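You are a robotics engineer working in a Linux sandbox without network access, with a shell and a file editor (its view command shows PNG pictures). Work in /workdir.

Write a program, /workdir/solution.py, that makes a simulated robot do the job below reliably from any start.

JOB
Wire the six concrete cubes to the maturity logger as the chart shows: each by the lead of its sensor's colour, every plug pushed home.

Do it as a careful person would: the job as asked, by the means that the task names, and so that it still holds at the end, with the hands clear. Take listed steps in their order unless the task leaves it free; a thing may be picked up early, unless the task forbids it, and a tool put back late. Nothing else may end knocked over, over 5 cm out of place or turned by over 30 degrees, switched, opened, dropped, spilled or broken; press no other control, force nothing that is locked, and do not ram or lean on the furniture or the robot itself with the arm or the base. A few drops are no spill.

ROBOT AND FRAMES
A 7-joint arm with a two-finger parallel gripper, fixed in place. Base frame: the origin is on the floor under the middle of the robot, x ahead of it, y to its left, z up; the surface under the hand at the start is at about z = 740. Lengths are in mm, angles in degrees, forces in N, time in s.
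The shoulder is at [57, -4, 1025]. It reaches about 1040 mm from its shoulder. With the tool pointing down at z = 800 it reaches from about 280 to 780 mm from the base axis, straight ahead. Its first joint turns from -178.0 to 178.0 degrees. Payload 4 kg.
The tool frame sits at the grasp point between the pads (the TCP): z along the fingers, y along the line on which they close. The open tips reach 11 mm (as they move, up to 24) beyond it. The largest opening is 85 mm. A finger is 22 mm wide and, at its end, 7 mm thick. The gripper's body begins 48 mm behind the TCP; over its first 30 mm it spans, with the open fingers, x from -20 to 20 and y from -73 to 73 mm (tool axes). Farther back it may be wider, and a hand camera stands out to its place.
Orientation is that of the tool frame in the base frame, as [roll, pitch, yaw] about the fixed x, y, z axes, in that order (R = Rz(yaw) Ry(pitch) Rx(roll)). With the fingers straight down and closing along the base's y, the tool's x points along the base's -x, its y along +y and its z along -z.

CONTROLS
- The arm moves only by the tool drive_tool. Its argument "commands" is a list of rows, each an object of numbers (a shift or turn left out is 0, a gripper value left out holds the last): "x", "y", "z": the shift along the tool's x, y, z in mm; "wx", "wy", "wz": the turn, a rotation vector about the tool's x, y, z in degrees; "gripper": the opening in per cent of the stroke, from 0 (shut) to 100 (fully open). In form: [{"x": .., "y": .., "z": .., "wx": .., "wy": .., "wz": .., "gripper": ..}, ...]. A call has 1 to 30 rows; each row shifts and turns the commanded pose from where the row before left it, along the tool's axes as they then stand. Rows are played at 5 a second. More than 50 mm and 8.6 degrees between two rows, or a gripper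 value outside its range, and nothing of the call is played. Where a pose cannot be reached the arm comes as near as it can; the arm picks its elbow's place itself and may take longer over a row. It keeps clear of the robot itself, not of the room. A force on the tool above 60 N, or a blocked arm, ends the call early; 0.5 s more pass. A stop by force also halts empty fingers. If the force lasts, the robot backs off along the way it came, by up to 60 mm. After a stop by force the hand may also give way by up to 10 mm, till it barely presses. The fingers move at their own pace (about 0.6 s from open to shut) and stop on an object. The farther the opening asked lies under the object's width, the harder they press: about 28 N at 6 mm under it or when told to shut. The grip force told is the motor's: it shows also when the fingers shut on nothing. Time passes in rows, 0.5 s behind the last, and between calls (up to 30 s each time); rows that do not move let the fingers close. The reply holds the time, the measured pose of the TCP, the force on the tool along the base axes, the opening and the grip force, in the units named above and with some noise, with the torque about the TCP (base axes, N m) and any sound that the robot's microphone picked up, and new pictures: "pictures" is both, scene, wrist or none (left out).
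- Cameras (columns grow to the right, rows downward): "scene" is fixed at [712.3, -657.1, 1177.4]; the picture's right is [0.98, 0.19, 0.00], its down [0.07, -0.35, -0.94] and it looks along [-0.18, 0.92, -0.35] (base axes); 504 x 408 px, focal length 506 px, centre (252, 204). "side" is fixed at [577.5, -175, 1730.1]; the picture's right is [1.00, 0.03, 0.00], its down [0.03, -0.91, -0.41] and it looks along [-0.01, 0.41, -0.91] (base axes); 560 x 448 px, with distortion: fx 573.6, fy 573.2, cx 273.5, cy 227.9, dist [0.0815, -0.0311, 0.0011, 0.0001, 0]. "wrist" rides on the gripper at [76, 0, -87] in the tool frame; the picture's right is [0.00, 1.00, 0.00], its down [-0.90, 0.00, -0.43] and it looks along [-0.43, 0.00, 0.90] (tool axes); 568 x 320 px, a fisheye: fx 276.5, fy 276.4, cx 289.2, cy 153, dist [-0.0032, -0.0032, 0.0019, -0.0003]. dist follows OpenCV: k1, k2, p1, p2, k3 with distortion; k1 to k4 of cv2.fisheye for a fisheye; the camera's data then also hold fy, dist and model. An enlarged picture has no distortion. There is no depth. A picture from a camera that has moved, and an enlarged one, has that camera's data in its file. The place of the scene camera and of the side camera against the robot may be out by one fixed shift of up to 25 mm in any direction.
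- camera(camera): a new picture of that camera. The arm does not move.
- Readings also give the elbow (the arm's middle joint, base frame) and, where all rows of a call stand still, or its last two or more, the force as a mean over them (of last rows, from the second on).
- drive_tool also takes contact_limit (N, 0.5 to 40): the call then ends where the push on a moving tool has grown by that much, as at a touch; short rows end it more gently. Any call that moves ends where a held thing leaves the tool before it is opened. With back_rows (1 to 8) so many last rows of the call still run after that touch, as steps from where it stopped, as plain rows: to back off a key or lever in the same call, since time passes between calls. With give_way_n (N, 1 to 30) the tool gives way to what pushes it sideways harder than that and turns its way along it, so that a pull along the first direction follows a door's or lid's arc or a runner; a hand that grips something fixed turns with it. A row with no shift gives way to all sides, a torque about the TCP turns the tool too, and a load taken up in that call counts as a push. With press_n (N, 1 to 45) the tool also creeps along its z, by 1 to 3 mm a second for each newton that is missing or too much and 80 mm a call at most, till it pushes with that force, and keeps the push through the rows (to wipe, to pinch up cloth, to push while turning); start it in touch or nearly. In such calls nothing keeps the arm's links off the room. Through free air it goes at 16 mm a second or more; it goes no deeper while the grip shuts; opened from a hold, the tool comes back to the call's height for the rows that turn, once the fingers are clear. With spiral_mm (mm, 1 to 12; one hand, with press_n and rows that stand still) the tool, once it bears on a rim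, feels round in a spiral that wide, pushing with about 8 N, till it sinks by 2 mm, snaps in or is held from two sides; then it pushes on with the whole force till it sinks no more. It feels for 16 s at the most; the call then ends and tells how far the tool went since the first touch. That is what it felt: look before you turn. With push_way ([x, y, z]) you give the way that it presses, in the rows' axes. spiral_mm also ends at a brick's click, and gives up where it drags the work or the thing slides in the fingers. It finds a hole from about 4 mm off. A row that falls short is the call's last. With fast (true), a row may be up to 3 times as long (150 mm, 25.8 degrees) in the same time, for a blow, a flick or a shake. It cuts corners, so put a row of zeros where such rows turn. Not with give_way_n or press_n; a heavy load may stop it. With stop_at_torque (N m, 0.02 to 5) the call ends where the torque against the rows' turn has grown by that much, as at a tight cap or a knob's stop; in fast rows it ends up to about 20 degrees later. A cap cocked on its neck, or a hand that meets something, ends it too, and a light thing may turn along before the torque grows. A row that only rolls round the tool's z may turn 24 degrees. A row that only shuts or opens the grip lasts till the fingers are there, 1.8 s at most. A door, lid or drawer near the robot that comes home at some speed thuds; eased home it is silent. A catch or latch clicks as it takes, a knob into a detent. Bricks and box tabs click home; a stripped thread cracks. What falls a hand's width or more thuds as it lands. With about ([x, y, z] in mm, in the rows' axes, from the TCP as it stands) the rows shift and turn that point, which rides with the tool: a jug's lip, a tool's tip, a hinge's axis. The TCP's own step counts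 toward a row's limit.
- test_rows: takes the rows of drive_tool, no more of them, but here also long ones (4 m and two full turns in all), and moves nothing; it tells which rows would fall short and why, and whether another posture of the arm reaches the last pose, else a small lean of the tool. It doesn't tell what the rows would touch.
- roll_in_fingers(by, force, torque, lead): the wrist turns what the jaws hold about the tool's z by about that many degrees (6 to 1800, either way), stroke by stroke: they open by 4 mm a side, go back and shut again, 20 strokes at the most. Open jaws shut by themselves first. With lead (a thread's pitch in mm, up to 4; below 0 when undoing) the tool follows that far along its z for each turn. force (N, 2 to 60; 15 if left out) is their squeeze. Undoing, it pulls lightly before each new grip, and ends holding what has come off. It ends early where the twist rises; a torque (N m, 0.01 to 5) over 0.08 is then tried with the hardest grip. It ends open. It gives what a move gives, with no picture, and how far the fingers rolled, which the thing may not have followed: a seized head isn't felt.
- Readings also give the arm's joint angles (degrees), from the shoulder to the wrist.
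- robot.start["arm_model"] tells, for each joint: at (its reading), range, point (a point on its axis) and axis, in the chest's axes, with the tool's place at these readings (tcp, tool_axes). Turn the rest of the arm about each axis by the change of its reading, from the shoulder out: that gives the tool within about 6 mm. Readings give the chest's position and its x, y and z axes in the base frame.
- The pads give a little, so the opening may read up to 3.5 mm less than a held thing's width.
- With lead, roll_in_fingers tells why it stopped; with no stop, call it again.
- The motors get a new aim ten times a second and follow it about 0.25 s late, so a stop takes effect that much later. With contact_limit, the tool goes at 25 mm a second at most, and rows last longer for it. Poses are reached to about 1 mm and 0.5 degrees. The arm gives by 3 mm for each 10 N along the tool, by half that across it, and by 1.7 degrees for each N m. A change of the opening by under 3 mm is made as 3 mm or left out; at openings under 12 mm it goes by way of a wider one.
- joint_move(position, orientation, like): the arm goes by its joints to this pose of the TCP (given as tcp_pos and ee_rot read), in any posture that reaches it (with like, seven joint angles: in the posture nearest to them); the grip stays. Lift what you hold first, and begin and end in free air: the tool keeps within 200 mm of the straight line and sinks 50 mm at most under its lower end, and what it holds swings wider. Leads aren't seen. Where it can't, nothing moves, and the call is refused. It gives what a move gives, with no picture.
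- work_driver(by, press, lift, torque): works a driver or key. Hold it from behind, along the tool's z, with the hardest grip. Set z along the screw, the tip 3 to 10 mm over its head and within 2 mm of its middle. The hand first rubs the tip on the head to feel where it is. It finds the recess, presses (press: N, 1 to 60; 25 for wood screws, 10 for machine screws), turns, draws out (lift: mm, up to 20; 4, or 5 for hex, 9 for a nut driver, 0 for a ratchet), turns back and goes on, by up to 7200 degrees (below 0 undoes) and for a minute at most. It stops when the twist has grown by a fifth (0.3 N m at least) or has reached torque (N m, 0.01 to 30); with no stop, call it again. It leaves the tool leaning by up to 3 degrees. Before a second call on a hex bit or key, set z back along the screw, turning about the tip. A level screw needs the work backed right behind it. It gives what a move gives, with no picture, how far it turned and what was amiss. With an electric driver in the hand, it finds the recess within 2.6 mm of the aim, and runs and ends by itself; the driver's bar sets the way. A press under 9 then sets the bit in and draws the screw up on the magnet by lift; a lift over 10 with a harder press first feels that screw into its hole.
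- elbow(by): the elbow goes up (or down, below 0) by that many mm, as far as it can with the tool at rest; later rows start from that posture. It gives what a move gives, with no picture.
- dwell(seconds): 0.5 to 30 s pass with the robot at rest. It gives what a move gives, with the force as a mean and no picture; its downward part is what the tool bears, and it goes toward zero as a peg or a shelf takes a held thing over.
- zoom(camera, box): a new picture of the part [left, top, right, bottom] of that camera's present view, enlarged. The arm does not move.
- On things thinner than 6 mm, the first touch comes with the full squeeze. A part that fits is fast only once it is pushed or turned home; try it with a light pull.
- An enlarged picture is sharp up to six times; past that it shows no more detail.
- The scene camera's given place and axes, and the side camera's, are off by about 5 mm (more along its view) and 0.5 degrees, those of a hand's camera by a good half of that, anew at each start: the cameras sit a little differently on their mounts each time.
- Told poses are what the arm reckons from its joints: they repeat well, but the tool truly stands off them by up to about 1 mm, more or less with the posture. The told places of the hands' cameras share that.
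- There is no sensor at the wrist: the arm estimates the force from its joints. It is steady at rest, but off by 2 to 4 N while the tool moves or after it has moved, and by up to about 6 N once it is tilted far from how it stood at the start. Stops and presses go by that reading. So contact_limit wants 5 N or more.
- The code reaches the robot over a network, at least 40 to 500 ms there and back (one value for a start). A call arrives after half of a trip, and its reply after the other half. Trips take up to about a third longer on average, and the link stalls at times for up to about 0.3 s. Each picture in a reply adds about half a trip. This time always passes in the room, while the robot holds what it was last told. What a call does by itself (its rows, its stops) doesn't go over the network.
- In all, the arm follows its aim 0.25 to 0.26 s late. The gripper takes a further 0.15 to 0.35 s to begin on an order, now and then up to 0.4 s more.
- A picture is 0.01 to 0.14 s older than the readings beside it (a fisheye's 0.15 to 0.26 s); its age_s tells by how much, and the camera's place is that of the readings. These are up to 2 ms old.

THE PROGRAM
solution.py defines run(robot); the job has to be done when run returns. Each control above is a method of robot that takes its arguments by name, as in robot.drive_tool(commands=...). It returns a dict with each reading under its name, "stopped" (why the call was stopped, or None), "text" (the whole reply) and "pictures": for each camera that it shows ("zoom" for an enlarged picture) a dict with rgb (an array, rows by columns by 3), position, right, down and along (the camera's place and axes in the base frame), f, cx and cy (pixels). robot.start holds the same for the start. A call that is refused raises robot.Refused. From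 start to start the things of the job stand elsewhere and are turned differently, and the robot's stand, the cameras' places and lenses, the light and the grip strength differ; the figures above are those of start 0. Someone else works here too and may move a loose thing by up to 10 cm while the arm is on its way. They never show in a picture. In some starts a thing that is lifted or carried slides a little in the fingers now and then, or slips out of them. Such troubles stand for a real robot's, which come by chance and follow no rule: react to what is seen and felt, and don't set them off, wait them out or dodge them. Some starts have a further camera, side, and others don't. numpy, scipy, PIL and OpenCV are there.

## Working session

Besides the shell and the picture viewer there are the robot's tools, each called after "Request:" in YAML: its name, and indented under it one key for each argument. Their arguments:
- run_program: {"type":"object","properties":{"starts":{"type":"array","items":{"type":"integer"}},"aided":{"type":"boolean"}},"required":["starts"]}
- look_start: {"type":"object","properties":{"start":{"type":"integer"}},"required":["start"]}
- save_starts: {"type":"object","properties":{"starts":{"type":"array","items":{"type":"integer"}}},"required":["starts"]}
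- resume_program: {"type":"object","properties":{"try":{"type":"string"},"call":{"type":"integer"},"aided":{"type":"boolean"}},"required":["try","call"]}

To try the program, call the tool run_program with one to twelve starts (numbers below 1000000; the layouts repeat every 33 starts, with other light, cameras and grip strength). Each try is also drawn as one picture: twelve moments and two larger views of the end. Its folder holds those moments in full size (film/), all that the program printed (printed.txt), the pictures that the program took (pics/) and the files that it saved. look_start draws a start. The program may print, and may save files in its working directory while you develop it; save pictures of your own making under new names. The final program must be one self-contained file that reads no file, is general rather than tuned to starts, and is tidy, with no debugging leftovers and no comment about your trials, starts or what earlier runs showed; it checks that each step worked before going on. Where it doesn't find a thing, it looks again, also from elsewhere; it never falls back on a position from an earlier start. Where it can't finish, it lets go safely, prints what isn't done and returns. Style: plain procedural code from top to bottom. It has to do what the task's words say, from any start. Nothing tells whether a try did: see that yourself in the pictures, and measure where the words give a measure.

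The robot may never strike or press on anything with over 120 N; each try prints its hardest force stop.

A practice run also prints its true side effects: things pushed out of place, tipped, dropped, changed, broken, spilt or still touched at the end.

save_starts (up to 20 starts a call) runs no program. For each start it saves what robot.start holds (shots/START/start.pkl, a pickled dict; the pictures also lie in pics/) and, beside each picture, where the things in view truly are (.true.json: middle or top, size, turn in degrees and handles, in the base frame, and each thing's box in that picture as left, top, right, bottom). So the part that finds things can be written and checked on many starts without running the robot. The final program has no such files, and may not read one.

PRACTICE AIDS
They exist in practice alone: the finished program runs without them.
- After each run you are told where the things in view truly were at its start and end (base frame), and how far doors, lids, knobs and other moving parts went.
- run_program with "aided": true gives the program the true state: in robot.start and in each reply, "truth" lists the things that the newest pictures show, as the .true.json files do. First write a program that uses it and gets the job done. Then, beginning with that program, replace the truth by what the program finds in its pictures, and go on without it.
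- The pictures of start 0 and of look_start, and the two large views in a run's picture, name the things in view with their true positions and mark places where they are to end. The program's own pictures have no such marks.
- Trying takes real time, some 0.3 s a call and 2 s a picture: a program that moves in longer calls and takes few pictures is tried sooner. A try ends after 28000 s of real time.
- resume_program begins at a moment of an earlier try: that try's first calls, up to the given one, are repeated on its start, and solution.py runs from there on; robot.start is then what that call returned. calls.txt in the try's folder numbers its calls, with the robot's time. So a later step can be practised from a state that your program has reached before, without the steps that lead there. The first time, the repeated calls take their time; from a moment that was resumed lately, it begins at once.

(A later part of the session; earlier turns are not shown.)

View /workdir/dev/c0.png

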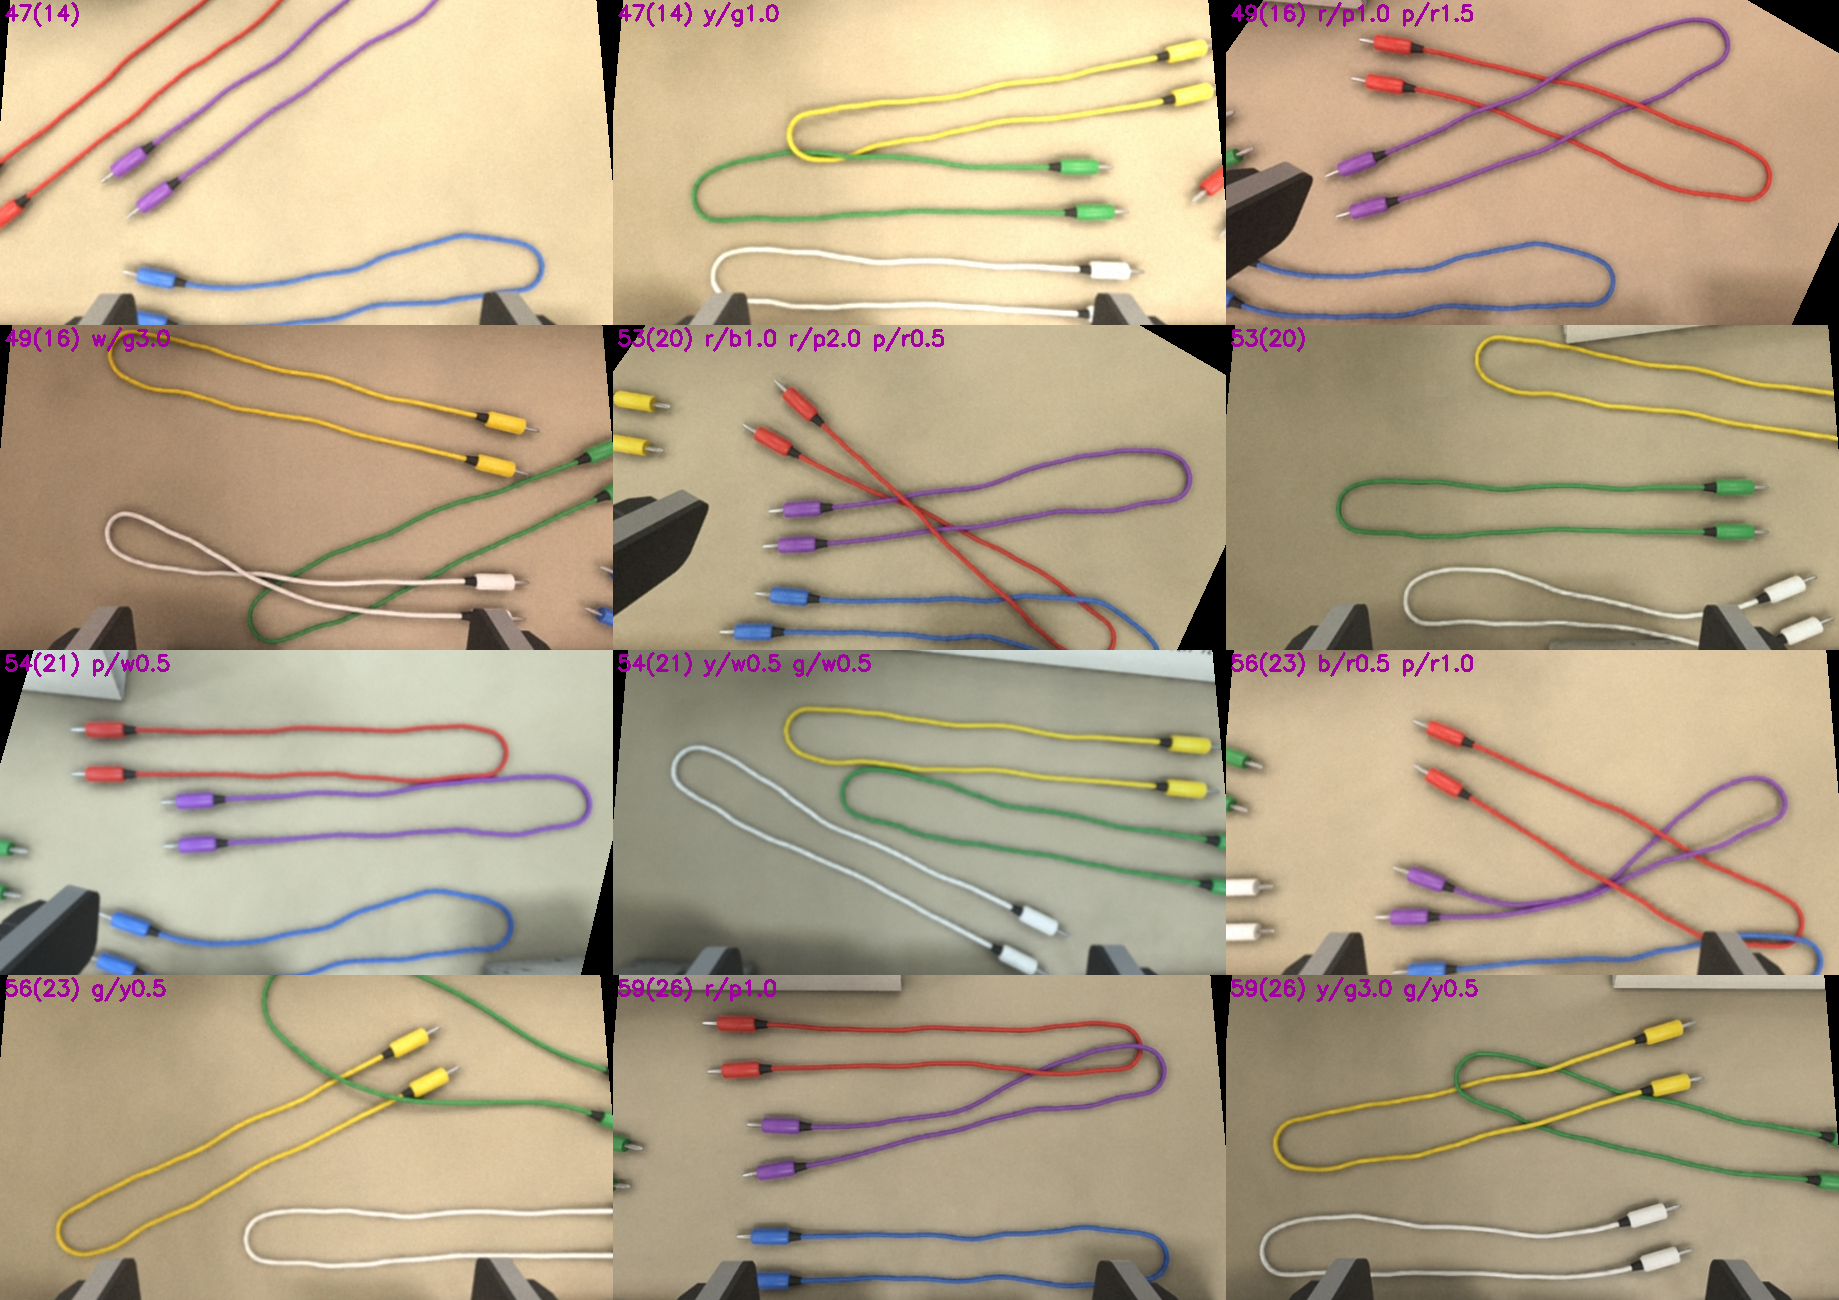

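View /workdir/dev/c1.png

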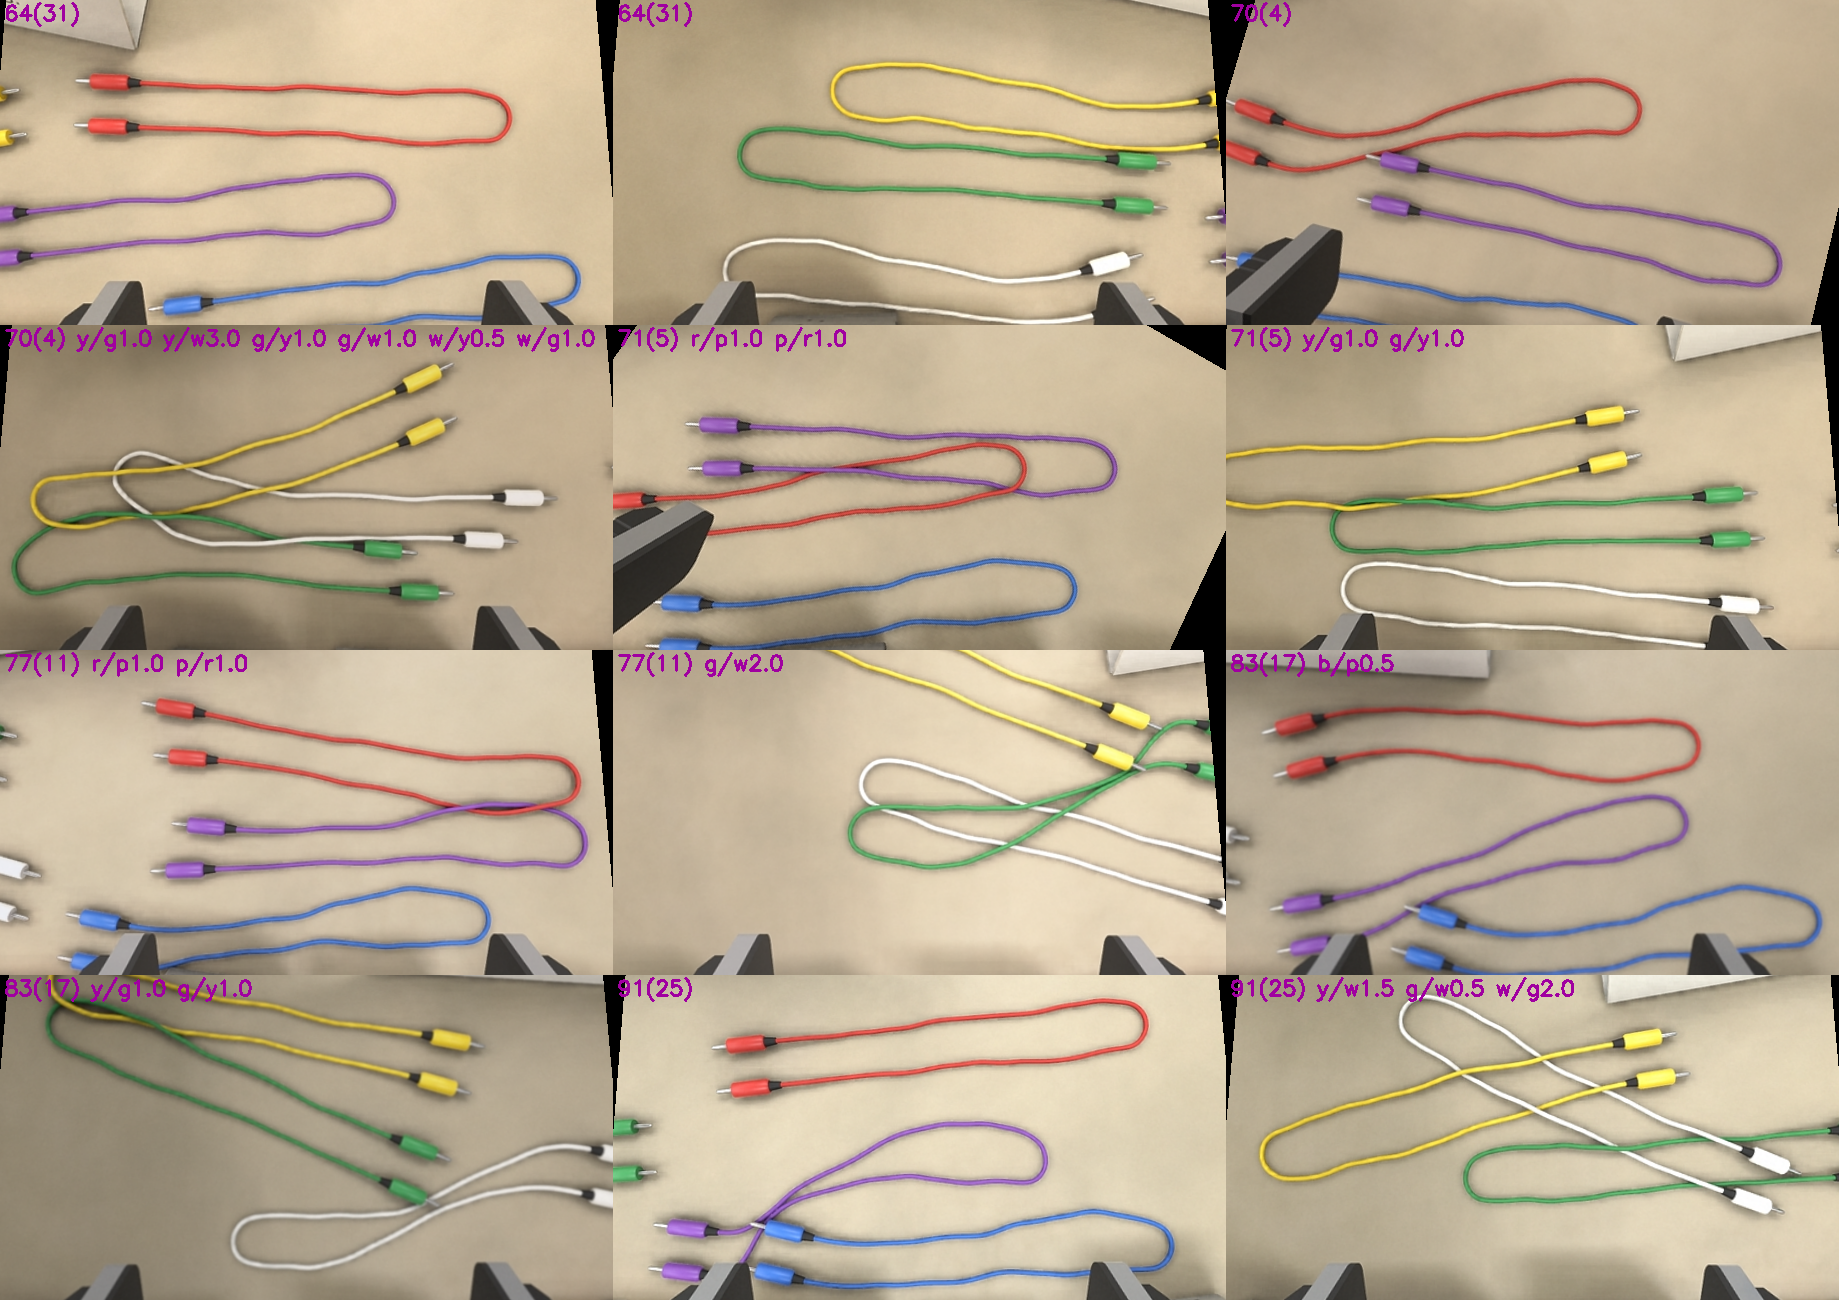

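```bash
cd /workdir; wc -l dev/p*.py solution.py; cat dev/p1_core.py
```

```text
   553 dev/p1_core.py
    84 dev/p2_see.py
   100 dev/p3_things.py
    71 dev/p4_chart.py
   124 dev/p5_plugs.py
    87 dev/p6_survey.py
   400 dev/p7_pick.py
   346 dev/p8_plug.py
    27 dev/p9_dev.py
    13 dev/pics.py
  1792 solution.py
  3597 total
"""Wire six concrete cubes to the maturity logger as its chart shows."""
from itertools import permutations, product

import cv2
import numpy as np
from scipy.optimize import least_squares, linear_sum_assignment, minimize
from scipy.spatial.distance import cdist
from scipy.spatial.transform import Rotation

# Sizes of the things on the bench, in mm.
BENCH_Z = 740.0
LOGGER_TOP = BENCH_Z + 51.3
CUBE_SIDE = 100.0
CUBE_TOP = BENCH_Z + CUBE_SIDE
SENSOR_TOP = CUBE_TOP + 15.3
SENSOR_RADIUS = 18.7
RING_RADIUS = 8.7
HOLE_RADIUS = 2.3
SOCKET_PITCH = 33.0
PLUG_RADIUS = 6.0
PLUG_Z = BENCH_Z + PLUG_RADIUS
BOOT_RADIUS = 3.8
BOOT_END, BARREL_BACK, BARREL_FRONT, PIN_TIP = -26.0, -18.0, 12.0, 26.0  # from the plug's middle
SEATED_BOOT = 29.0  # how far above its socket the boot of a plug that is home begins
SEAT_LEEWAY = 1.0
CHART_SIZE = (430.0, 305.0)
CHART_LEAN = 30.0
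CHART_ROWS = 229.0 - 32.8 * np.arange(6)
SWATCH_COLUMN, SWATCH_SIZE, DIGIT_COLUMN = -64.0, (60.0, 18.0), 127.0
UP = np.array([0.0, 0.0, 1.0])
POST = (np.array([-90.0, 200.0, 1000.0]), np.eye(3), np.array([50.0, 50.0, 1000.0]))  # on the robot's stand
BENCH = (UP * BENCH_Z / 2, np.eye(3), np.array([2000.0, 2000.0, BENCH_Z / 2]))

# The hand, in mm and degrees.
CAMERA_PLACE = np.array([76.0, 0.0, -87.0])
PAD_HALF, PAD_END = 11.0, 23.1
PAD_CORNER = np.array([PAD_HALF, 0.0, PAD_END])
OPENING, LOOSE_OPENING = 24.0, 16.0
PICK_TILT = 50.0
PINCH = 9.0  # how far behind its middle a plug is held
HOVER = 55.0
CARRY_HEIGHT = 870.0
PUSHES = [(18, 0, 0), (30, 0, 0), (36, 0, 0), (38, -3, 0), (40, 3, 0), (42, 0, -3), (44, 0, 3), (46, -5, 0), (48, 5, 0),
          (50, 0, -5), (50, 0, 5), (52, 0, 0)]  # forces in N on a plug: down, along the hand's facing and across it
GIVE = 0.45  # mm that the arm gives for each N
SWIVELS, FLIPS = np.tile(np.arange(-60, 61, 15.0), 2), np.repeat([0, 180], 9)  # the arm's postures for one pose
ROUGH_HAND = np.array([(10, 0, 22, 22), (0, 25, 0, 24), (0, -25, 0, 24), (0, 48, -50, 26), (0, -48, -50, 26), (0, 0, -60, 35),
                       (-35, 0, -88, 26), (78, 0, -88, 22), (58, 0, -150, 40), (0, 0, -125, 44), (0, 0, -185, 44),
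                       (0, 0, -245, 44), (0, 0, -310, 60)], float)  # balls [x, y, z, radius] that cover the hand

# Views in which to look for plugs: along the row, away from the robot, the camera's distance and the least score.
WIDE_VIEW = 380
FIRST_VIEWS = [(0, 175, WIDE_VIEW, 0.5), (-180, 200, 330, 0.5), (180, 200, 330, 0.5)]
MORE_VIEWS = [(0, 220, 300, 0.33), (0, 100, 280, 0.33), (-260, 160, 330, 0.33), (260, 160, 330, 0.33), (-420, 160, 330, 0.4),
              (420, 160, 330, 0.4), (-200, -40, 330, 0.4), (200, -40, 330, 0.4)]

# Each lead colour's hue, how far that may be off, and the saturation under which it isn't that colour.
HUES = {"red": (2, 10, 0.35), "yellow": (58, 12, 0.2), "green": (130, 28, 0.25),
        "blue": (214, 18, 0.3), "purple": (277, 24, 0.25)}
COLOURS = [*HUES, "white"]

# The digits 1 to 6 as pen strokes.
DIGITS = [[(1, 4), (5, 1), (5, 15), (1, 15), (9, 15)],
          [(1, 4), (3, 1), (7, 1), (9, 4), (8, 7), (2, 12), (1, 15), (9, 15)],
          [(1, 4), (3, 1), (7, 1), (9, 4), (5, 8), (9, 11), (7, 15), (3, 15), (1, 12)],
          [(7, 15), (7, 1), (1, 11), (9, 11)],
          [(8, 1), (2, 1), (1, 8), (5, 6), (9, 9), (8, 14), (4, 15), (1, 13)],
          [(9, 3), (6, 1), (2, 3), (1, 10), (3, 15), (7, 15), (9, 11), (7, 7), (1, 9)]]


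# ---------------------------------------------------------------- geometry

def wrap(degrees):
    return (degrees + 180.0) % 360.0 - 180.0


def heading(vector):
    vector = np.asarray(vector, float)
    return np.degrees(np.arctan2(vector[..., 1], vector[..., 0]))


def level(degrees):
    """The horizontal unit vector with this heading."""
    angle = np.radians(degrees)
    return np.stack([np.cos(angle), np.sin(angle), np.zeros_like(angle)], -1)


def hand_axes(pose):
    """The tool's axes for poses [x, y, z, facing, tilt, roll].

    The camera's side of the hand points to the heading 'facing'; 'tilt' swings the
    fingers towards that heading and 'roll' leans the hand sideways about it.
    """
    pose = np.asarray(pose, float)
    angles = np.stack([pose[..., 3], pose[..., 5], -pose[..., 4]], -1)
    return Rotation.from_euler("ZXY", angles, degrees=True).as_matrix() * [1, -1, -1]


def pose_with(point, place, facing, tilt, roll=0.0):
    """The poses that put a point given in the tool's frame at a place."""
    angles = np.stack(np.broadcast_arrays(facing, tilt, roll), -1).astype(float)
    pose = np.concatenate([np.zeros_like(angles), angles], -1)
    pose[..., :3] = place - (hand_axes(pose) @ np.asarray(point, float)[..., None])[..., 0]
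    return pose


def shifted(pose, by):
    pose = np.array(pose, float)
    pose[..., :3] += by
    return pose


def pose_from(place, axes):
    angles = Rotation.from_matrix(axes * [1, -1, -1]).as_euler("ZXY", degrees=True)
    return np.concatenate([place, angles[..., [0, 2, 1]] * [1, -1, 1]], -1)


def present_pose(job):
    reading = job["reading"]
    return pose_from(reading["tcp_pos"], Rotation.from_euler("xyz", reading["ee_rot"], degrees=True).as_matrix())


def in_base(poses, points):
    """Where points given in the tool's frame are, for each pose."""
    return poses[..., None, :3] + np.asarray(points, float) @ np.swapaxes(hand_axes(poses), -1, -2)


def combinations(*choices):
    """Every combination of the choices, as one flat array for each."""
    return [values.ravel().astype(float) for values in np.meshgrid(*choices)]


def to_bench(job, points):
    """Base frame to bench frame: along the row of sockets, away from the robot, up."""
    return (np.asarray(points, float) - job["origin"]) @ job["bench"]


def from_bench(job, points):
    return np.asarray(points, float) @ job["bench"].T + job["origin"]


# ---------------------------------------------------------------- pictures

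def camera_axes(picture):
    return np.array([picture["right"], picture["down"], picture["along"]], float).T


def project(picture, points):
    """The pixels at which points show."""
    seen = (np.asarray(points, float) - picture["position"]) @ camera_axes(picture)
    off_axis = np.maximum(np.hypot(seen[..., 0], seen[..., 1]), 1e-9)
    if picture.get("model") == "fisheye":
        scale = np.arctan2(off_axis, seen[..., 2]) / off_axis
    else:
        scale = 1 / np.maximum(seen[..., 2], 1e-3)
    return seen[..., :2] * (scale * picture["f"])[..., None] + [picture["cx"], picture["cy"]]


def sight_lines(picture, pixels):
    flat = (np.asarray(pixels, float) - [picture["cx"], picture["cy"]]) / picture["f"]
    if picture.get("model") == "fisheye":
        angle = np.maximum(np.linalg.norm(flat, axis=-1, keepdims=True), 1e-9)
        lines = np.concatenate([flat * np.sin(angle) / angle, np.cos(angle)], -1)
    else:
        lines = np.concatenate([flat, np.ones_like(flat[..., :1])], -1)
    lines = lines @ camera_axes(picture).T
    return lines / np.linalg.norm(lines, axis=-1, keepdims=True)


def at_height(picture, pixels, z):
    """The points at height z that show at these pixels."""
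    lines = sight_lines(picture, pixels)
    return picture["position"] + lines * (z - picture["position"][2]) / lines[..., 2:]


def sample(picture, points, image=None):
    """The picture's colours at a grid of points; NaN outside the picture."""
    pixels = (project(picture, points) - 0.5).astype(np.float32)
    image = picture["rgb"] if image is None else image
    return cv2.remap(image.astype(np.float32), pixels[..., 0], pixels[..., 1], cv2.INTER_LINEAR,
                     borderMode=cv2.BORDER_CONSTANT, borderValue=(np.nan,) * 4)


def plane_grid(centre, right, down, half_width, half_height, step):
    """A grid of points on a plane, in rows and columns like a picture of it."""
    across = np.arange(-round(half_width / step), round(half_width / step) + 1) * step
    along = np.arange(-round(half_height / step), round(half_height / step) + 1) * step
    return centre + across[None, :, None] * right + along[:, None, None] * down


def top_grid(centre, half, step, facing=0.0):
    return plane_grid(centre, level(facing), level(facing - 90), half, half, step)


def corrected(picture, error):
    """The picture with the hand camera's mounting error taken out."""
    axes = camera_axes(picture)
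    turned = axes @ Rotation.from_rotvec(error[3:], degrees=True).as_matrix()
    return dict(picture, position=np.array(picture["position"]) + axes @ error[:3],
                right=turned[:, 0], down=turned[:, 1], along=turned[:, 2])


def close_up(job, centre, radius):
    """An enlarged picture, by the hand camera, of a ball round a place."""
    note(job, job["robot"].dwell(seconds=0.5))
    lens, pose = job["lens"], present_pose(job)
    axes = hand_axes(pose)
    in_tool = (np.asarray(centre, float) - pose[:3]) @ axes
    column, row = project(lens, in_tool)
    half = lens["f"] * np.arctan(radius / np.linalg.norm(in_tool - lens["position"]))
    height, width = lens["rgb"].shape[:2]
    half = min(max(half, 30.0), height / 2)
    column, row = np.clip(column, half, width - half), np.clip(row, half, height - half)
    box = [float(v) for v in (column - half, row - half, column + half, row + half)]
    picture = job["robot"].zoom(camera="wrist", box=box)["pictures"]["zoom"]
    keep(job, picture)  # DEV
    return corrected(picture, job["camera error"])


def lens_in_tool(job):
    """The hand camera's plain picture, with its place and axes in the tool's frame."""
    picture, pose = job["reading"]["pictures"]["wrist"], present_pose(job)
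    axes = hand_axes(pose)
    lens = dict(picture, position=(np.array(picture["position"]) - pose[:3]) @ axes)
    for name in ("right", "down", "along"):
        lens[name] = np.array(picture[name]) @ axes
    return lens


# ---------------------------------------------------------------- reach and room

def arm_sizes(start):
    model = start["arm_model"]
    points = np.array(model["point"]) + start["chest position"]
    tcp = np.array(model["tcp"]) + start["chest position"]
    return {"shoulder": np.array([points[0, 0], points[0, 1], points[1, 2]]),
            "upper": np.linalg.norm(points[3] - points[1]),
            "fore": np.linalg.norm(points[5] - points[3]),
            "hand": np.linalg.norm(tcp - points[5]),
            "range": np.array(model["range"])}


def turned(axis, angles):
    """The matrices of turns about the y or z axis."""
    cos, sin = np.cos(np.radians(angles)), np.sin(np.radians(angles))
    one, nil = np.ones_like(cos), np.zeros_like(cos)
    rows = [[cos, nil, sin], [nil, one, nil], [-sin, nil, cos]] if axis == "y" else [[cos, -sin, nil], [sin, cos, nil], [nil, nil, one]]
    return np.moveaxis(np.array(rows), (0, 1), (-2, -1))


def ball_joint(axes):
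    """The angles about z, y and z that give these axes."""
    return np.degrees([np.arctan2(axes[..., 1, 2], axes[..., 0, 2]), np.arccos(np.clip(axes[..., 2, 2], -1, 1)),
                       np.arctan2(axes[..., 2, 1], -axes[..., 2, 0])])


def postures(job, poses):
    """For each pose and each posture of elbow and wrist: the joint angles, and their least distance from a limit."""
    arm, poses = job["arm"], np.atleast_2d(poses)[:, None]
    axes = hand_axes(poses[:, 0])[:, None]
    wrist = poses[..., :3] - arm["hand"] * axes[..., 2] - arm["shoulder"]
    span, upper, fore = np.linalg.norm(wrist, axis=-1), arm["upper"], arm["fore"]
    bend = np.arccos(np.clip((span ** 2 - upper ** 2 - fore ** 2) / (2 * upper * fore), -1, 1))
    rise, bend = np.degrees([np.arctan2(fore * np.sin(bend), upper + fore * np.cos(bend)), bend])
    upper_axes = (turned("z", heading(wrist)) @ turned("y", np.degrees(np.arccos(wrist[..., 2] / span)))
                  @ turned("z", SWIVELS) @ turned("y", -rise))
    swing, lean, twist = ball_joint(upper_axes)
    back = np.abs(wrap(swing - heading(wrist))) > 90
    roll, flex, spin = ball_joint(np.swapaxes(upper_axes @ turned("y", bend), -1, -2) @ axes * [-1, -1, 1])
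    joints = np.stack([wrap(swing + 180 * back), np.where(back, -lean, lean), wrap(180 * back - twist), bend + 0 * twist,
                       wrap(FLIPS - roll), np.where(FLIPS, -flex, flex), wrap(FLIPS - spin)], -1)
    spare = np.minimum(joints - arm["range"][:, 0], arm["range"][:, 1] - joints).min(-1)
    elbow_room = room_for((arm["shoulder"] + upper * upper_axes[..., 2])[..., None, :], 110, job["walls"])
    return joints, np.minimum.reduce([spare, joints[..., 3] - 15, flex - 10, elbow_room / 4 + 2])


def spare_along(job, stages):
    """For each posture, the least distance from a limit while the hand passes through a few stages, each a set of poses."""
    joints, spares = zip(*[postures(job, poses) for poses in stages])
    jumps = np.ptp(joints, axis=0).max(-1) > 90
    return np.minimum(np.min(spares, 0), 20) - 0.06 * np.abs(SWIVELS) - 20 * jumps


def spare_at(job, poses, heights=(0.0,)):
    """For each pose and posture, the least distance from a limit while the hand rises by these heights."""
    return spare_along(job, [shifted(poses, UP * height) for height in heights])


def poses_at(job, joints):
    """The poses that rows of joint angles give."""
    arm = job["arm"]
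    upper = Rotation.from_euler("ZYZ", joints[:, :3] * [1, 1, -1], degrees=True)
    fore = upper * Rotation.from_euler("Y", joints[:, 3:4], degrees=True)
    axes = (fore * Rotation.from_euler("ZYZ", joints[:, 4:] * [-1, 1, -1], degrees=True)).as_matrix() * [-1, -1, 1]
    wrist = arm["shoulder"] + arm["upper"] * upper.apply(UP) + arm["fore"] * fore.apply(UP)
    return pose_from(wrist + arm["hand"] * axes[:, :, 2], axes)


def hand_balls(opening):
    """Balls [x, y, z, radius] in the tool's frame that cover the hand."""
    inner = opening / 2
    balls = [(x, inner + 3.5, z, 3.5) for x in (-7.5, 0, 7.5) for z in (19.5, 12, 4, -4, -11)]
    balls += [(x, inner + 10, z, 4) for x in (-6, 6) for z in (13, 4, -5)]
    for part in np.linspace(0, 1, 6):
        balls += [(x, (inner + 20) * (1 - part) + 61 * part, -20 - 42 * part, 7) for x in (-8, 8)]
        balls += [(x, (inner + 6) * (1 - part) + 14 * part, -20 - 45 * part, 7) for x in (-13, 13)]
    balls += [(0, 45, -70, 14), (0, 22, -72, 20)]
    balls += [(-45, 9, z, 11) for z in (-74, -86, -98)] + [(60, 30, -154, 20)]
    balls += [(x, -y, z, radius) for x, y, z, radius in balls]
    balls += [(80, 0, -84, 19), (55, 0, -99, 10), (60, 0, -154, 20)]
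    balls += [(27 * np.cos(a), 27 * np.sin(a), -94, 11) for a in np.arange(12) * np.pi / 6]
    balls += [(0, 0, z, 42) for z in range(-125, -280, -30)] + [(0, 0, -310, 60)]
    return np.array(balls, float)


def block(centre, facing, size, lean=0.0):
    """An obstacle: a box with its middle, its axes and half its size."""
    axes = Rotation.from_euler("ZX", [facing, -lean], degrees=True).as_matrix()
    return np.asarray(centre, float), axes, np.asarray(size, float) / 2


def room_for(points, radii, blocks):
    """The least gap between each set of balls and the obstacles."""
    gap = np.full(points.shape[:-2], np.inf)
    for centre, axes, half in blocks:
        beyond = np.abs((points - centre) @ axes) - half
        distance = np.linalg.norm(np.maximum(beyond, 0), axis=-1) + np.minimum(beyond.max(-1), 0)
        gap = np.minimum(gap, (distance - radii).min(-1))
    return gap


def hand_room(job, poses, opening, more=()):
    """For each pose, the hand's gap to the things on the bench and to the bench itself."""
    balls = hand_balls(opening)
    points = in_base(np.atleast_2d(poses), balls[:, :3])
    gap = room_for(points, balls[:, 3], [*job["obstacles"].values(), *more])
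    behind_pads = balls[:, 2] < -15
    above_bench = (points[:, behind_pads, 2] - balls[behind_pads, 3]).min(1) - BENCH_Z
    return np.minimum(gap, above_bench)


def rough_room(job, poses):
    """For each pose, roughly the hand's gap to the bench, the things on it and the leads that stand up from them."""
    return room_for(in_base(poses, ROUGH_HAND[:, :3]), ROUGH_HAND[:, 3], [*job["obstacles"].values(), *job["cables"].values(), BENCH])


def room_between(job, ones, others, count):
    """The hand's least gap while the joints move evenly from each of some postures to each of the others."""
    return rough_room(job, poses_at(job, np.linspace(ones, others, count).reshape(-1, 7))).reshape(count, -1).min(0)


def bench_block(job, low, high):
    """An obstacle between two corners given in the bench's frame."""
    return block(from_bench(job, np.add(low, high) / 2), job["angle"], np.subtract(high, low))


# ---------------------------------------------------------------- moving

def note(job, reading):
    job["reading"] = reading
    job["clicks"] += str(reading.get("heard")).count("snap")
    return reading


def line_of_poses(start, goal, step):
    change = goal - start
    change[3] = wrap(change[3])
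    count = max(np.linalg.norm(change[:3]) / step, (np.linalg.norm(change[3:5]) + abs(change[5])) / 7.5, 1)
    return start + np.linspace(0, 1, int(np.ceil(count)) + 1)[1:, None] * change


def rows_through(start, poses):
    poses = np.vstack([start, poses])
    axes = hand_axes(poses)
    back = axes[:-1].transpose(0, 2, 1)
    shifts = (back @ np.diff(poses[:, :3], axis=0)[:, :, None])[:, :, 0]
    turns = Rotation.from_matrix(back @ axes[1:]).as_rotvec(degrees=True)
    return [dict(zip(("x", "y", "z", "wx", "wy", "wz"), map(float, row))) for row in np.c_[shifts, turns]]


def miss(job, goal):
    """How far the hand is from poses, with a degree counted as 2 mm."""
    pose = present_pose(job)
    angle = Rotation.from_matrix(hand_axes(pose).T @ hand_axes(goal)).magnitude()
    return np.linalg.norm(pose[:3] - goal[..., :3], axis=-1) + 2 * np.degrees(angle)


def go(job, *goals, opening=None, step=40.0, **options):
    """Drive in straight lines through poses; True if nothing stopped the arm. A hand that feels its way ends at ease."""
    starts = [present_pose(job), *goals]
    rows = rows_through(starts[0], np.vstack([line_of_poses(*ends, step) for ends in zip(starts, goals)])) + [{"x": 0.0}]
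    if opening is not None:
        rows[0]["gripper"] = float(opening / 0.85)
    for first in range(0, len(rows), 30):
        if note(job, job["robot"].drive_tool(commands=rows[first:first + 30], **options))["stopped"]:
            return False
    if "contact_limit" in options and 1.5 < miss(job, goals[-1]) < 30:
        note(job, job["robot"].drive_tool(commands=rows_through(goals[-1], line_of_poses(goals[-1], present_pose(job), 20))))
    return True


def set_fingers(job, opening):
    rows = [{"gripper": float(opening / 0.85)}, {"x": 0.0}, {"x": 0.0}]
    return note(job, job["robot"].drive_tool(commands=rows))["gripper_width"]


def stages_between(job, start, goal, turn, berth):
    """Poses on the way to a goal.

    With a berth, an end at the row of sockets is passed that far behind the row, and the hand turns before it leaves the
    logger's back, where a lead hangs slack and can't wind round it.
    """
    legs = [[start], [np.r_[goal[:3], start[3] + turn, goal[4:]]]]
    if berth:
        ends = to_bench(job, [start[:3], goal[:3]])
        middle = np.clip(min(ends[:, 0], key=abs), -80, 80)
        for leg, (along, away, z) in zip(legs, ends):
            if away < berth - 30:
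                places = [[along + np.clip((middle - along) / 3, -60, 60), berth, z], [middle, berth + 30, z]]
                leg += [np.r_[place, leg[0][3:]] for place in from_bench(job, places)]
    corners = legs[0] + legs[1][::-1]
    counts = [int(max(np.linalg.norm(change[:2]) / 45, np.abs(change[3:]).max() / 14)) + 2 for change in np.diff(corners, axis=0)]
    return np.vstack([np.linspace(*ends, count)[:-1] for *ends, count in zip(corners, corners[1:], counts)] + corners[-1:])


def route(job, starts, start_costs, stages, least_height, onward, flip_toll):
    """The cheapest ways from some postures through stages to above the last one: for each posture there, its cost and way.

    Each stage may be raised, tilted or moved in or out, and the wrist may flip at it where the hand has room to swing.
    """
    lift, tilt, outward = combinations([0, 35, 70, 110, 160, 220], [0, -20, 20, -40, 40], [0, -50, 50, -110])
    aside = 0.04 * np.abs(tilt) + 0.03 * np.abs(outward)
    twin = np.roll(np.arange(len(lift) * len(FLIPS)).reshape(len(lift), -1), len(FLIPS) // 2, 1).ravel()
    ways, totals = np.array(starts, float)[:, None], np.array(start_costs, float)
    for number, stage in enumerate(stages):
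        poses = shifted(np.tile(stage, (len(lift), 1)), outward[:, None] * level(heading(stage[:3] - job["arm"]["shoulder"])))
        poses[:, 2], poses[:, 4] = np.maximum(stage[2], least_height + lift), stage[4] + tilt
        joints, spare = postures(job, poses)
        room = rough_room(job, poses)
        costs = np.maximum(25 - room, 0) + 3 * np.maximum(8 - room, 0) + 0.015 * lift + aside * (30 if number == 0 else 1)
        costs = costs[:, None] + 0.01 * np.abs(SWIVELS)
        if number == len(stages) - 1:
            spare = np.minimum(spare, spare_at(job, stage, [0, -onward]))
            jumps = np.abs(joints - postures(job, stage)[0]).max(-1) > 90
            costs += np.maximum(14 - spare, 0) + 5000 * (jumps | (aside[:, None] > 0))
        costs, joints = (costs + np.maximum(7 - spare, 0) + 200 * np.maximum(2 - spare, 0)).ravel(), joints.reshape(-1, 7)

        alive = totals < totals.min() + 175 + flip_toll
        sums = totals[alive, None] + cdist(ways[alive, -1], joints, "sqeuclidean") / 400
        ways, totals = np.concatenate([ways[alive][sums.argmin(0)], joints[:, None]], 1), sums.min(0) + costs
        spin = np.abs((joints - joints[twin]) @ [0, 0, 0, 0, 1, 0, 1])
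        by_flip = totals[twin] + costs + flip_toll + joints[:, 5] ** 2 / 40 + spin / 3
        flips = np.nonzero(by_flip < np.minimum(totals, totals.min() + 175 + flip_toll))[0]
        if len(flips):
            flips = flips[room_between(job, joints[twin[flips]], joints[flips], 7) > 25]
        ways[flips], totals[flips] = ways[twin[flips]], by_flip[flips]
        ways = np.concatenate([ways, joints[:, None]], 1)
    best = totals.reshape(len(lift), -1).argmin(0) * len(FLIPS) + np.arange(len(FLIPS))
    return totals[best], ways[best]


def corners_of(job, way):
    """As few of a way's postures as keep the hand near it, and as clear, when the joints move evenly between them."""
    way = np.vstack([np.linspace(one, other, int(np.abs(other - one).max() / 40) + 2)[:-1]
                     for one, other in zip(way, way[1:]) if np.any(one != other)] + [way[-1:]])
    poses, first, corners = poses_at(job, way), 0, []
    room = np.minimum(rough_room(job, poses), 30)
    while first < len(way) - 1:
        for last in range(len(way) - 1, first, -1):
            passed = poses_at(job, np.linspace(way[first], way[last], 30))
            gaps = cdist(passed[:, :3], np.vstack(np.linspace(poses[first:last, :3], poses[first + 1:last + 1, :3], 6)))
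            if max(gaps.min(0).max(), gaps.min(1).max()) < 25 and np.abs(way[last] - way[first]).max() < 130:
                if np.all(rough_room(job, passed) > room[first + gaps.argmin(1) % (last - first)] - 12):
                    break
        corners.append(way[last])
        first = last
    return corners


def ways_to(job, start, starts, start_costs, goal, with_lead, least_height, onward):
    """For each posture above a goal, the cost of the best way there and its joint angles.

    With a lead in tow, the hand keeps behind the row of sockets, turns the shorter way and doesn't flip, where that can be done.
    """
    turn, found = wrap(goal[3] - start[3]), []
    other_turn = turn - np.copysign(360, turn)
    choices = [(turn, 130, 0), (turn, 80, 40), (other_turn, 130, 100), (turn, 0, 150)] if with_lead else [(turn, 0, 0), (other_turn, 0, 10)]
    for turn, berth, toll in choices:
        if all(costs.min() > toll + 30 for costs, _ in found):
            stages = stages_between(job, start, goal, turn, berth)
            found.append(route(job, starts, start_costs + toll, stages, least_height, onward, 150 if with_lead else 25))
    best = np.argmin([costs for costs, _ in found], 0)
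    return np.min([costs for costs, _ in found], 0), [found[choice][1][posture] for posture, choice in enumerate(best)]


def move_joints(job, joints, halvings=4):
    """Move the joints evenly to these angles, in shorter pieces where the robot finds no way; True if it got there."""
    pose = poses_at(job, joints[None])[0]
    angles = Rotation.from_matrix(hand_axes(pose)).as_euler("xyz", degrees=True)
    try:
        reading = job["robot"].joint_move(position=pose[:3].tolist(), orientation=angles.tolist(), like=joints.tolist())
    except job["robot"].Refused:
        if halvings == 0: log(job, "  REFUSED", pose, joints, np.round(job["reading"]["joint angles"]))  # DEV
        halfway = (job["reading"]["joint angles"] + joints) / 2
        return halvings > 0 and move_joints(job, halfway, halvings - 1) and move_joints(job, joints, halvings - 1)
    if np.abs(reading["joint angles"] - joints).max() > 35: log(job, "  OFF", np.round(reading["joint angles"]), joints.round())  # DEV
    if np.linalg.norm(reading["wrist_force"]) > 12: log(job, "  FORCE", np.round(reading["wrist_force"]), to_bench(job, pose[:3]).round() if "bench" in job else "")  # DEV
    return not note(job, reading)["stopped"]


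def travel(job, goal, least_height=830.0, onward=0.0, later_costs=0.0):
    """Go up, over and down to a pose from which the hand is to go so far on down; True if it got there.

    The way ends where a lead in tow begins to pull.
    """
    costs, ways = ways_to(job, present_pose(job), [job["reading"]["joint angles"]], np.zeros(1), goal, holding(job), least_height, onward)
    way = ways[np.argmin(costs + later_costs)]
    log(job, "  way", costs.min(), np.min(costs + later_costs), "n", len(corners_of(job, way)), "turn", wrap(np.diff(poses_at(job, way)[:, 3])).sum(), "flips", int((np.abs(np.diff(way[:, 4])) > 170).sum()), "top", poses_at(job, way)[:, 2].max(), "q", way[-1].round())  # DEV
    most_pull = max(13, pull(job) + 4) if holding(job) else np.inf
    for joints in corners_of(job, way):
        if not move_joints(job, joints) and job["reading"]["stopped"] or pull(job) > most_pull:
            log(job, "  STOPPED", job["reading"]["stopped"])  # DEV
            return False
    if np.linalg.norm(present_pose(job)[:2] - goal[:2]) > 40:
        return False
    if miss(job, goal) > 2 and not go(job, goal):
        log(job, "  DOWN", job["reading"]["stopped"])  # DEV
        return False
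    if miss(job, goal) > 5: log(job, "  MISS", present_pose(job) - goal, job["reading"]["wrist_force"])  # DEV
    return miss(job, goal) < 10


def holding(job):
    return job["reading"]["gripper_width"] > 0.8 and job["reading"]["gripper_force"] > 5


def pull(job):
    return np.linalg.norm(job["reading"]["wrist_force"])


def look_at(job, target, distance, radius, slope=0.0, facing=None):
    """A picture of a place from about this distance and slope off the vertical."""
    facing = heading(target - job["arm"]["shoulder"]) if facing is None else facing
    turn, lean, farther = combinations(np.arange(-90, 91, 15), np.arange(-30, 46, 5), [0, 40, 80, 140])
    aim = CAMERA_PLACE + (distance + farther)[:, None] * [-np.sin(np.radians(18)), 0, np.cos(np.radians(18))]
    poses = pose_with(aim, target, facing + turn, slope + lean + 18)
    cost = np.abs(lean) + 0.1 * np.abs(turn) + 0.15 * farther + 20 * np.maximum(6 - spare_at(job, poses).max(1), 0)
    cost += 5 * np.maximum(30 - hand_room(job, poses, 85, job["cables"].values()), 0)
    if miss(job, poses[cost.argmin()]) > 5:
        travel(job, poses[cost.argmin()])
    if job["reading"]["gripper_width"] < 80:
        set_fingers(job, 85)
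    return close_up(job, target, radius)
```

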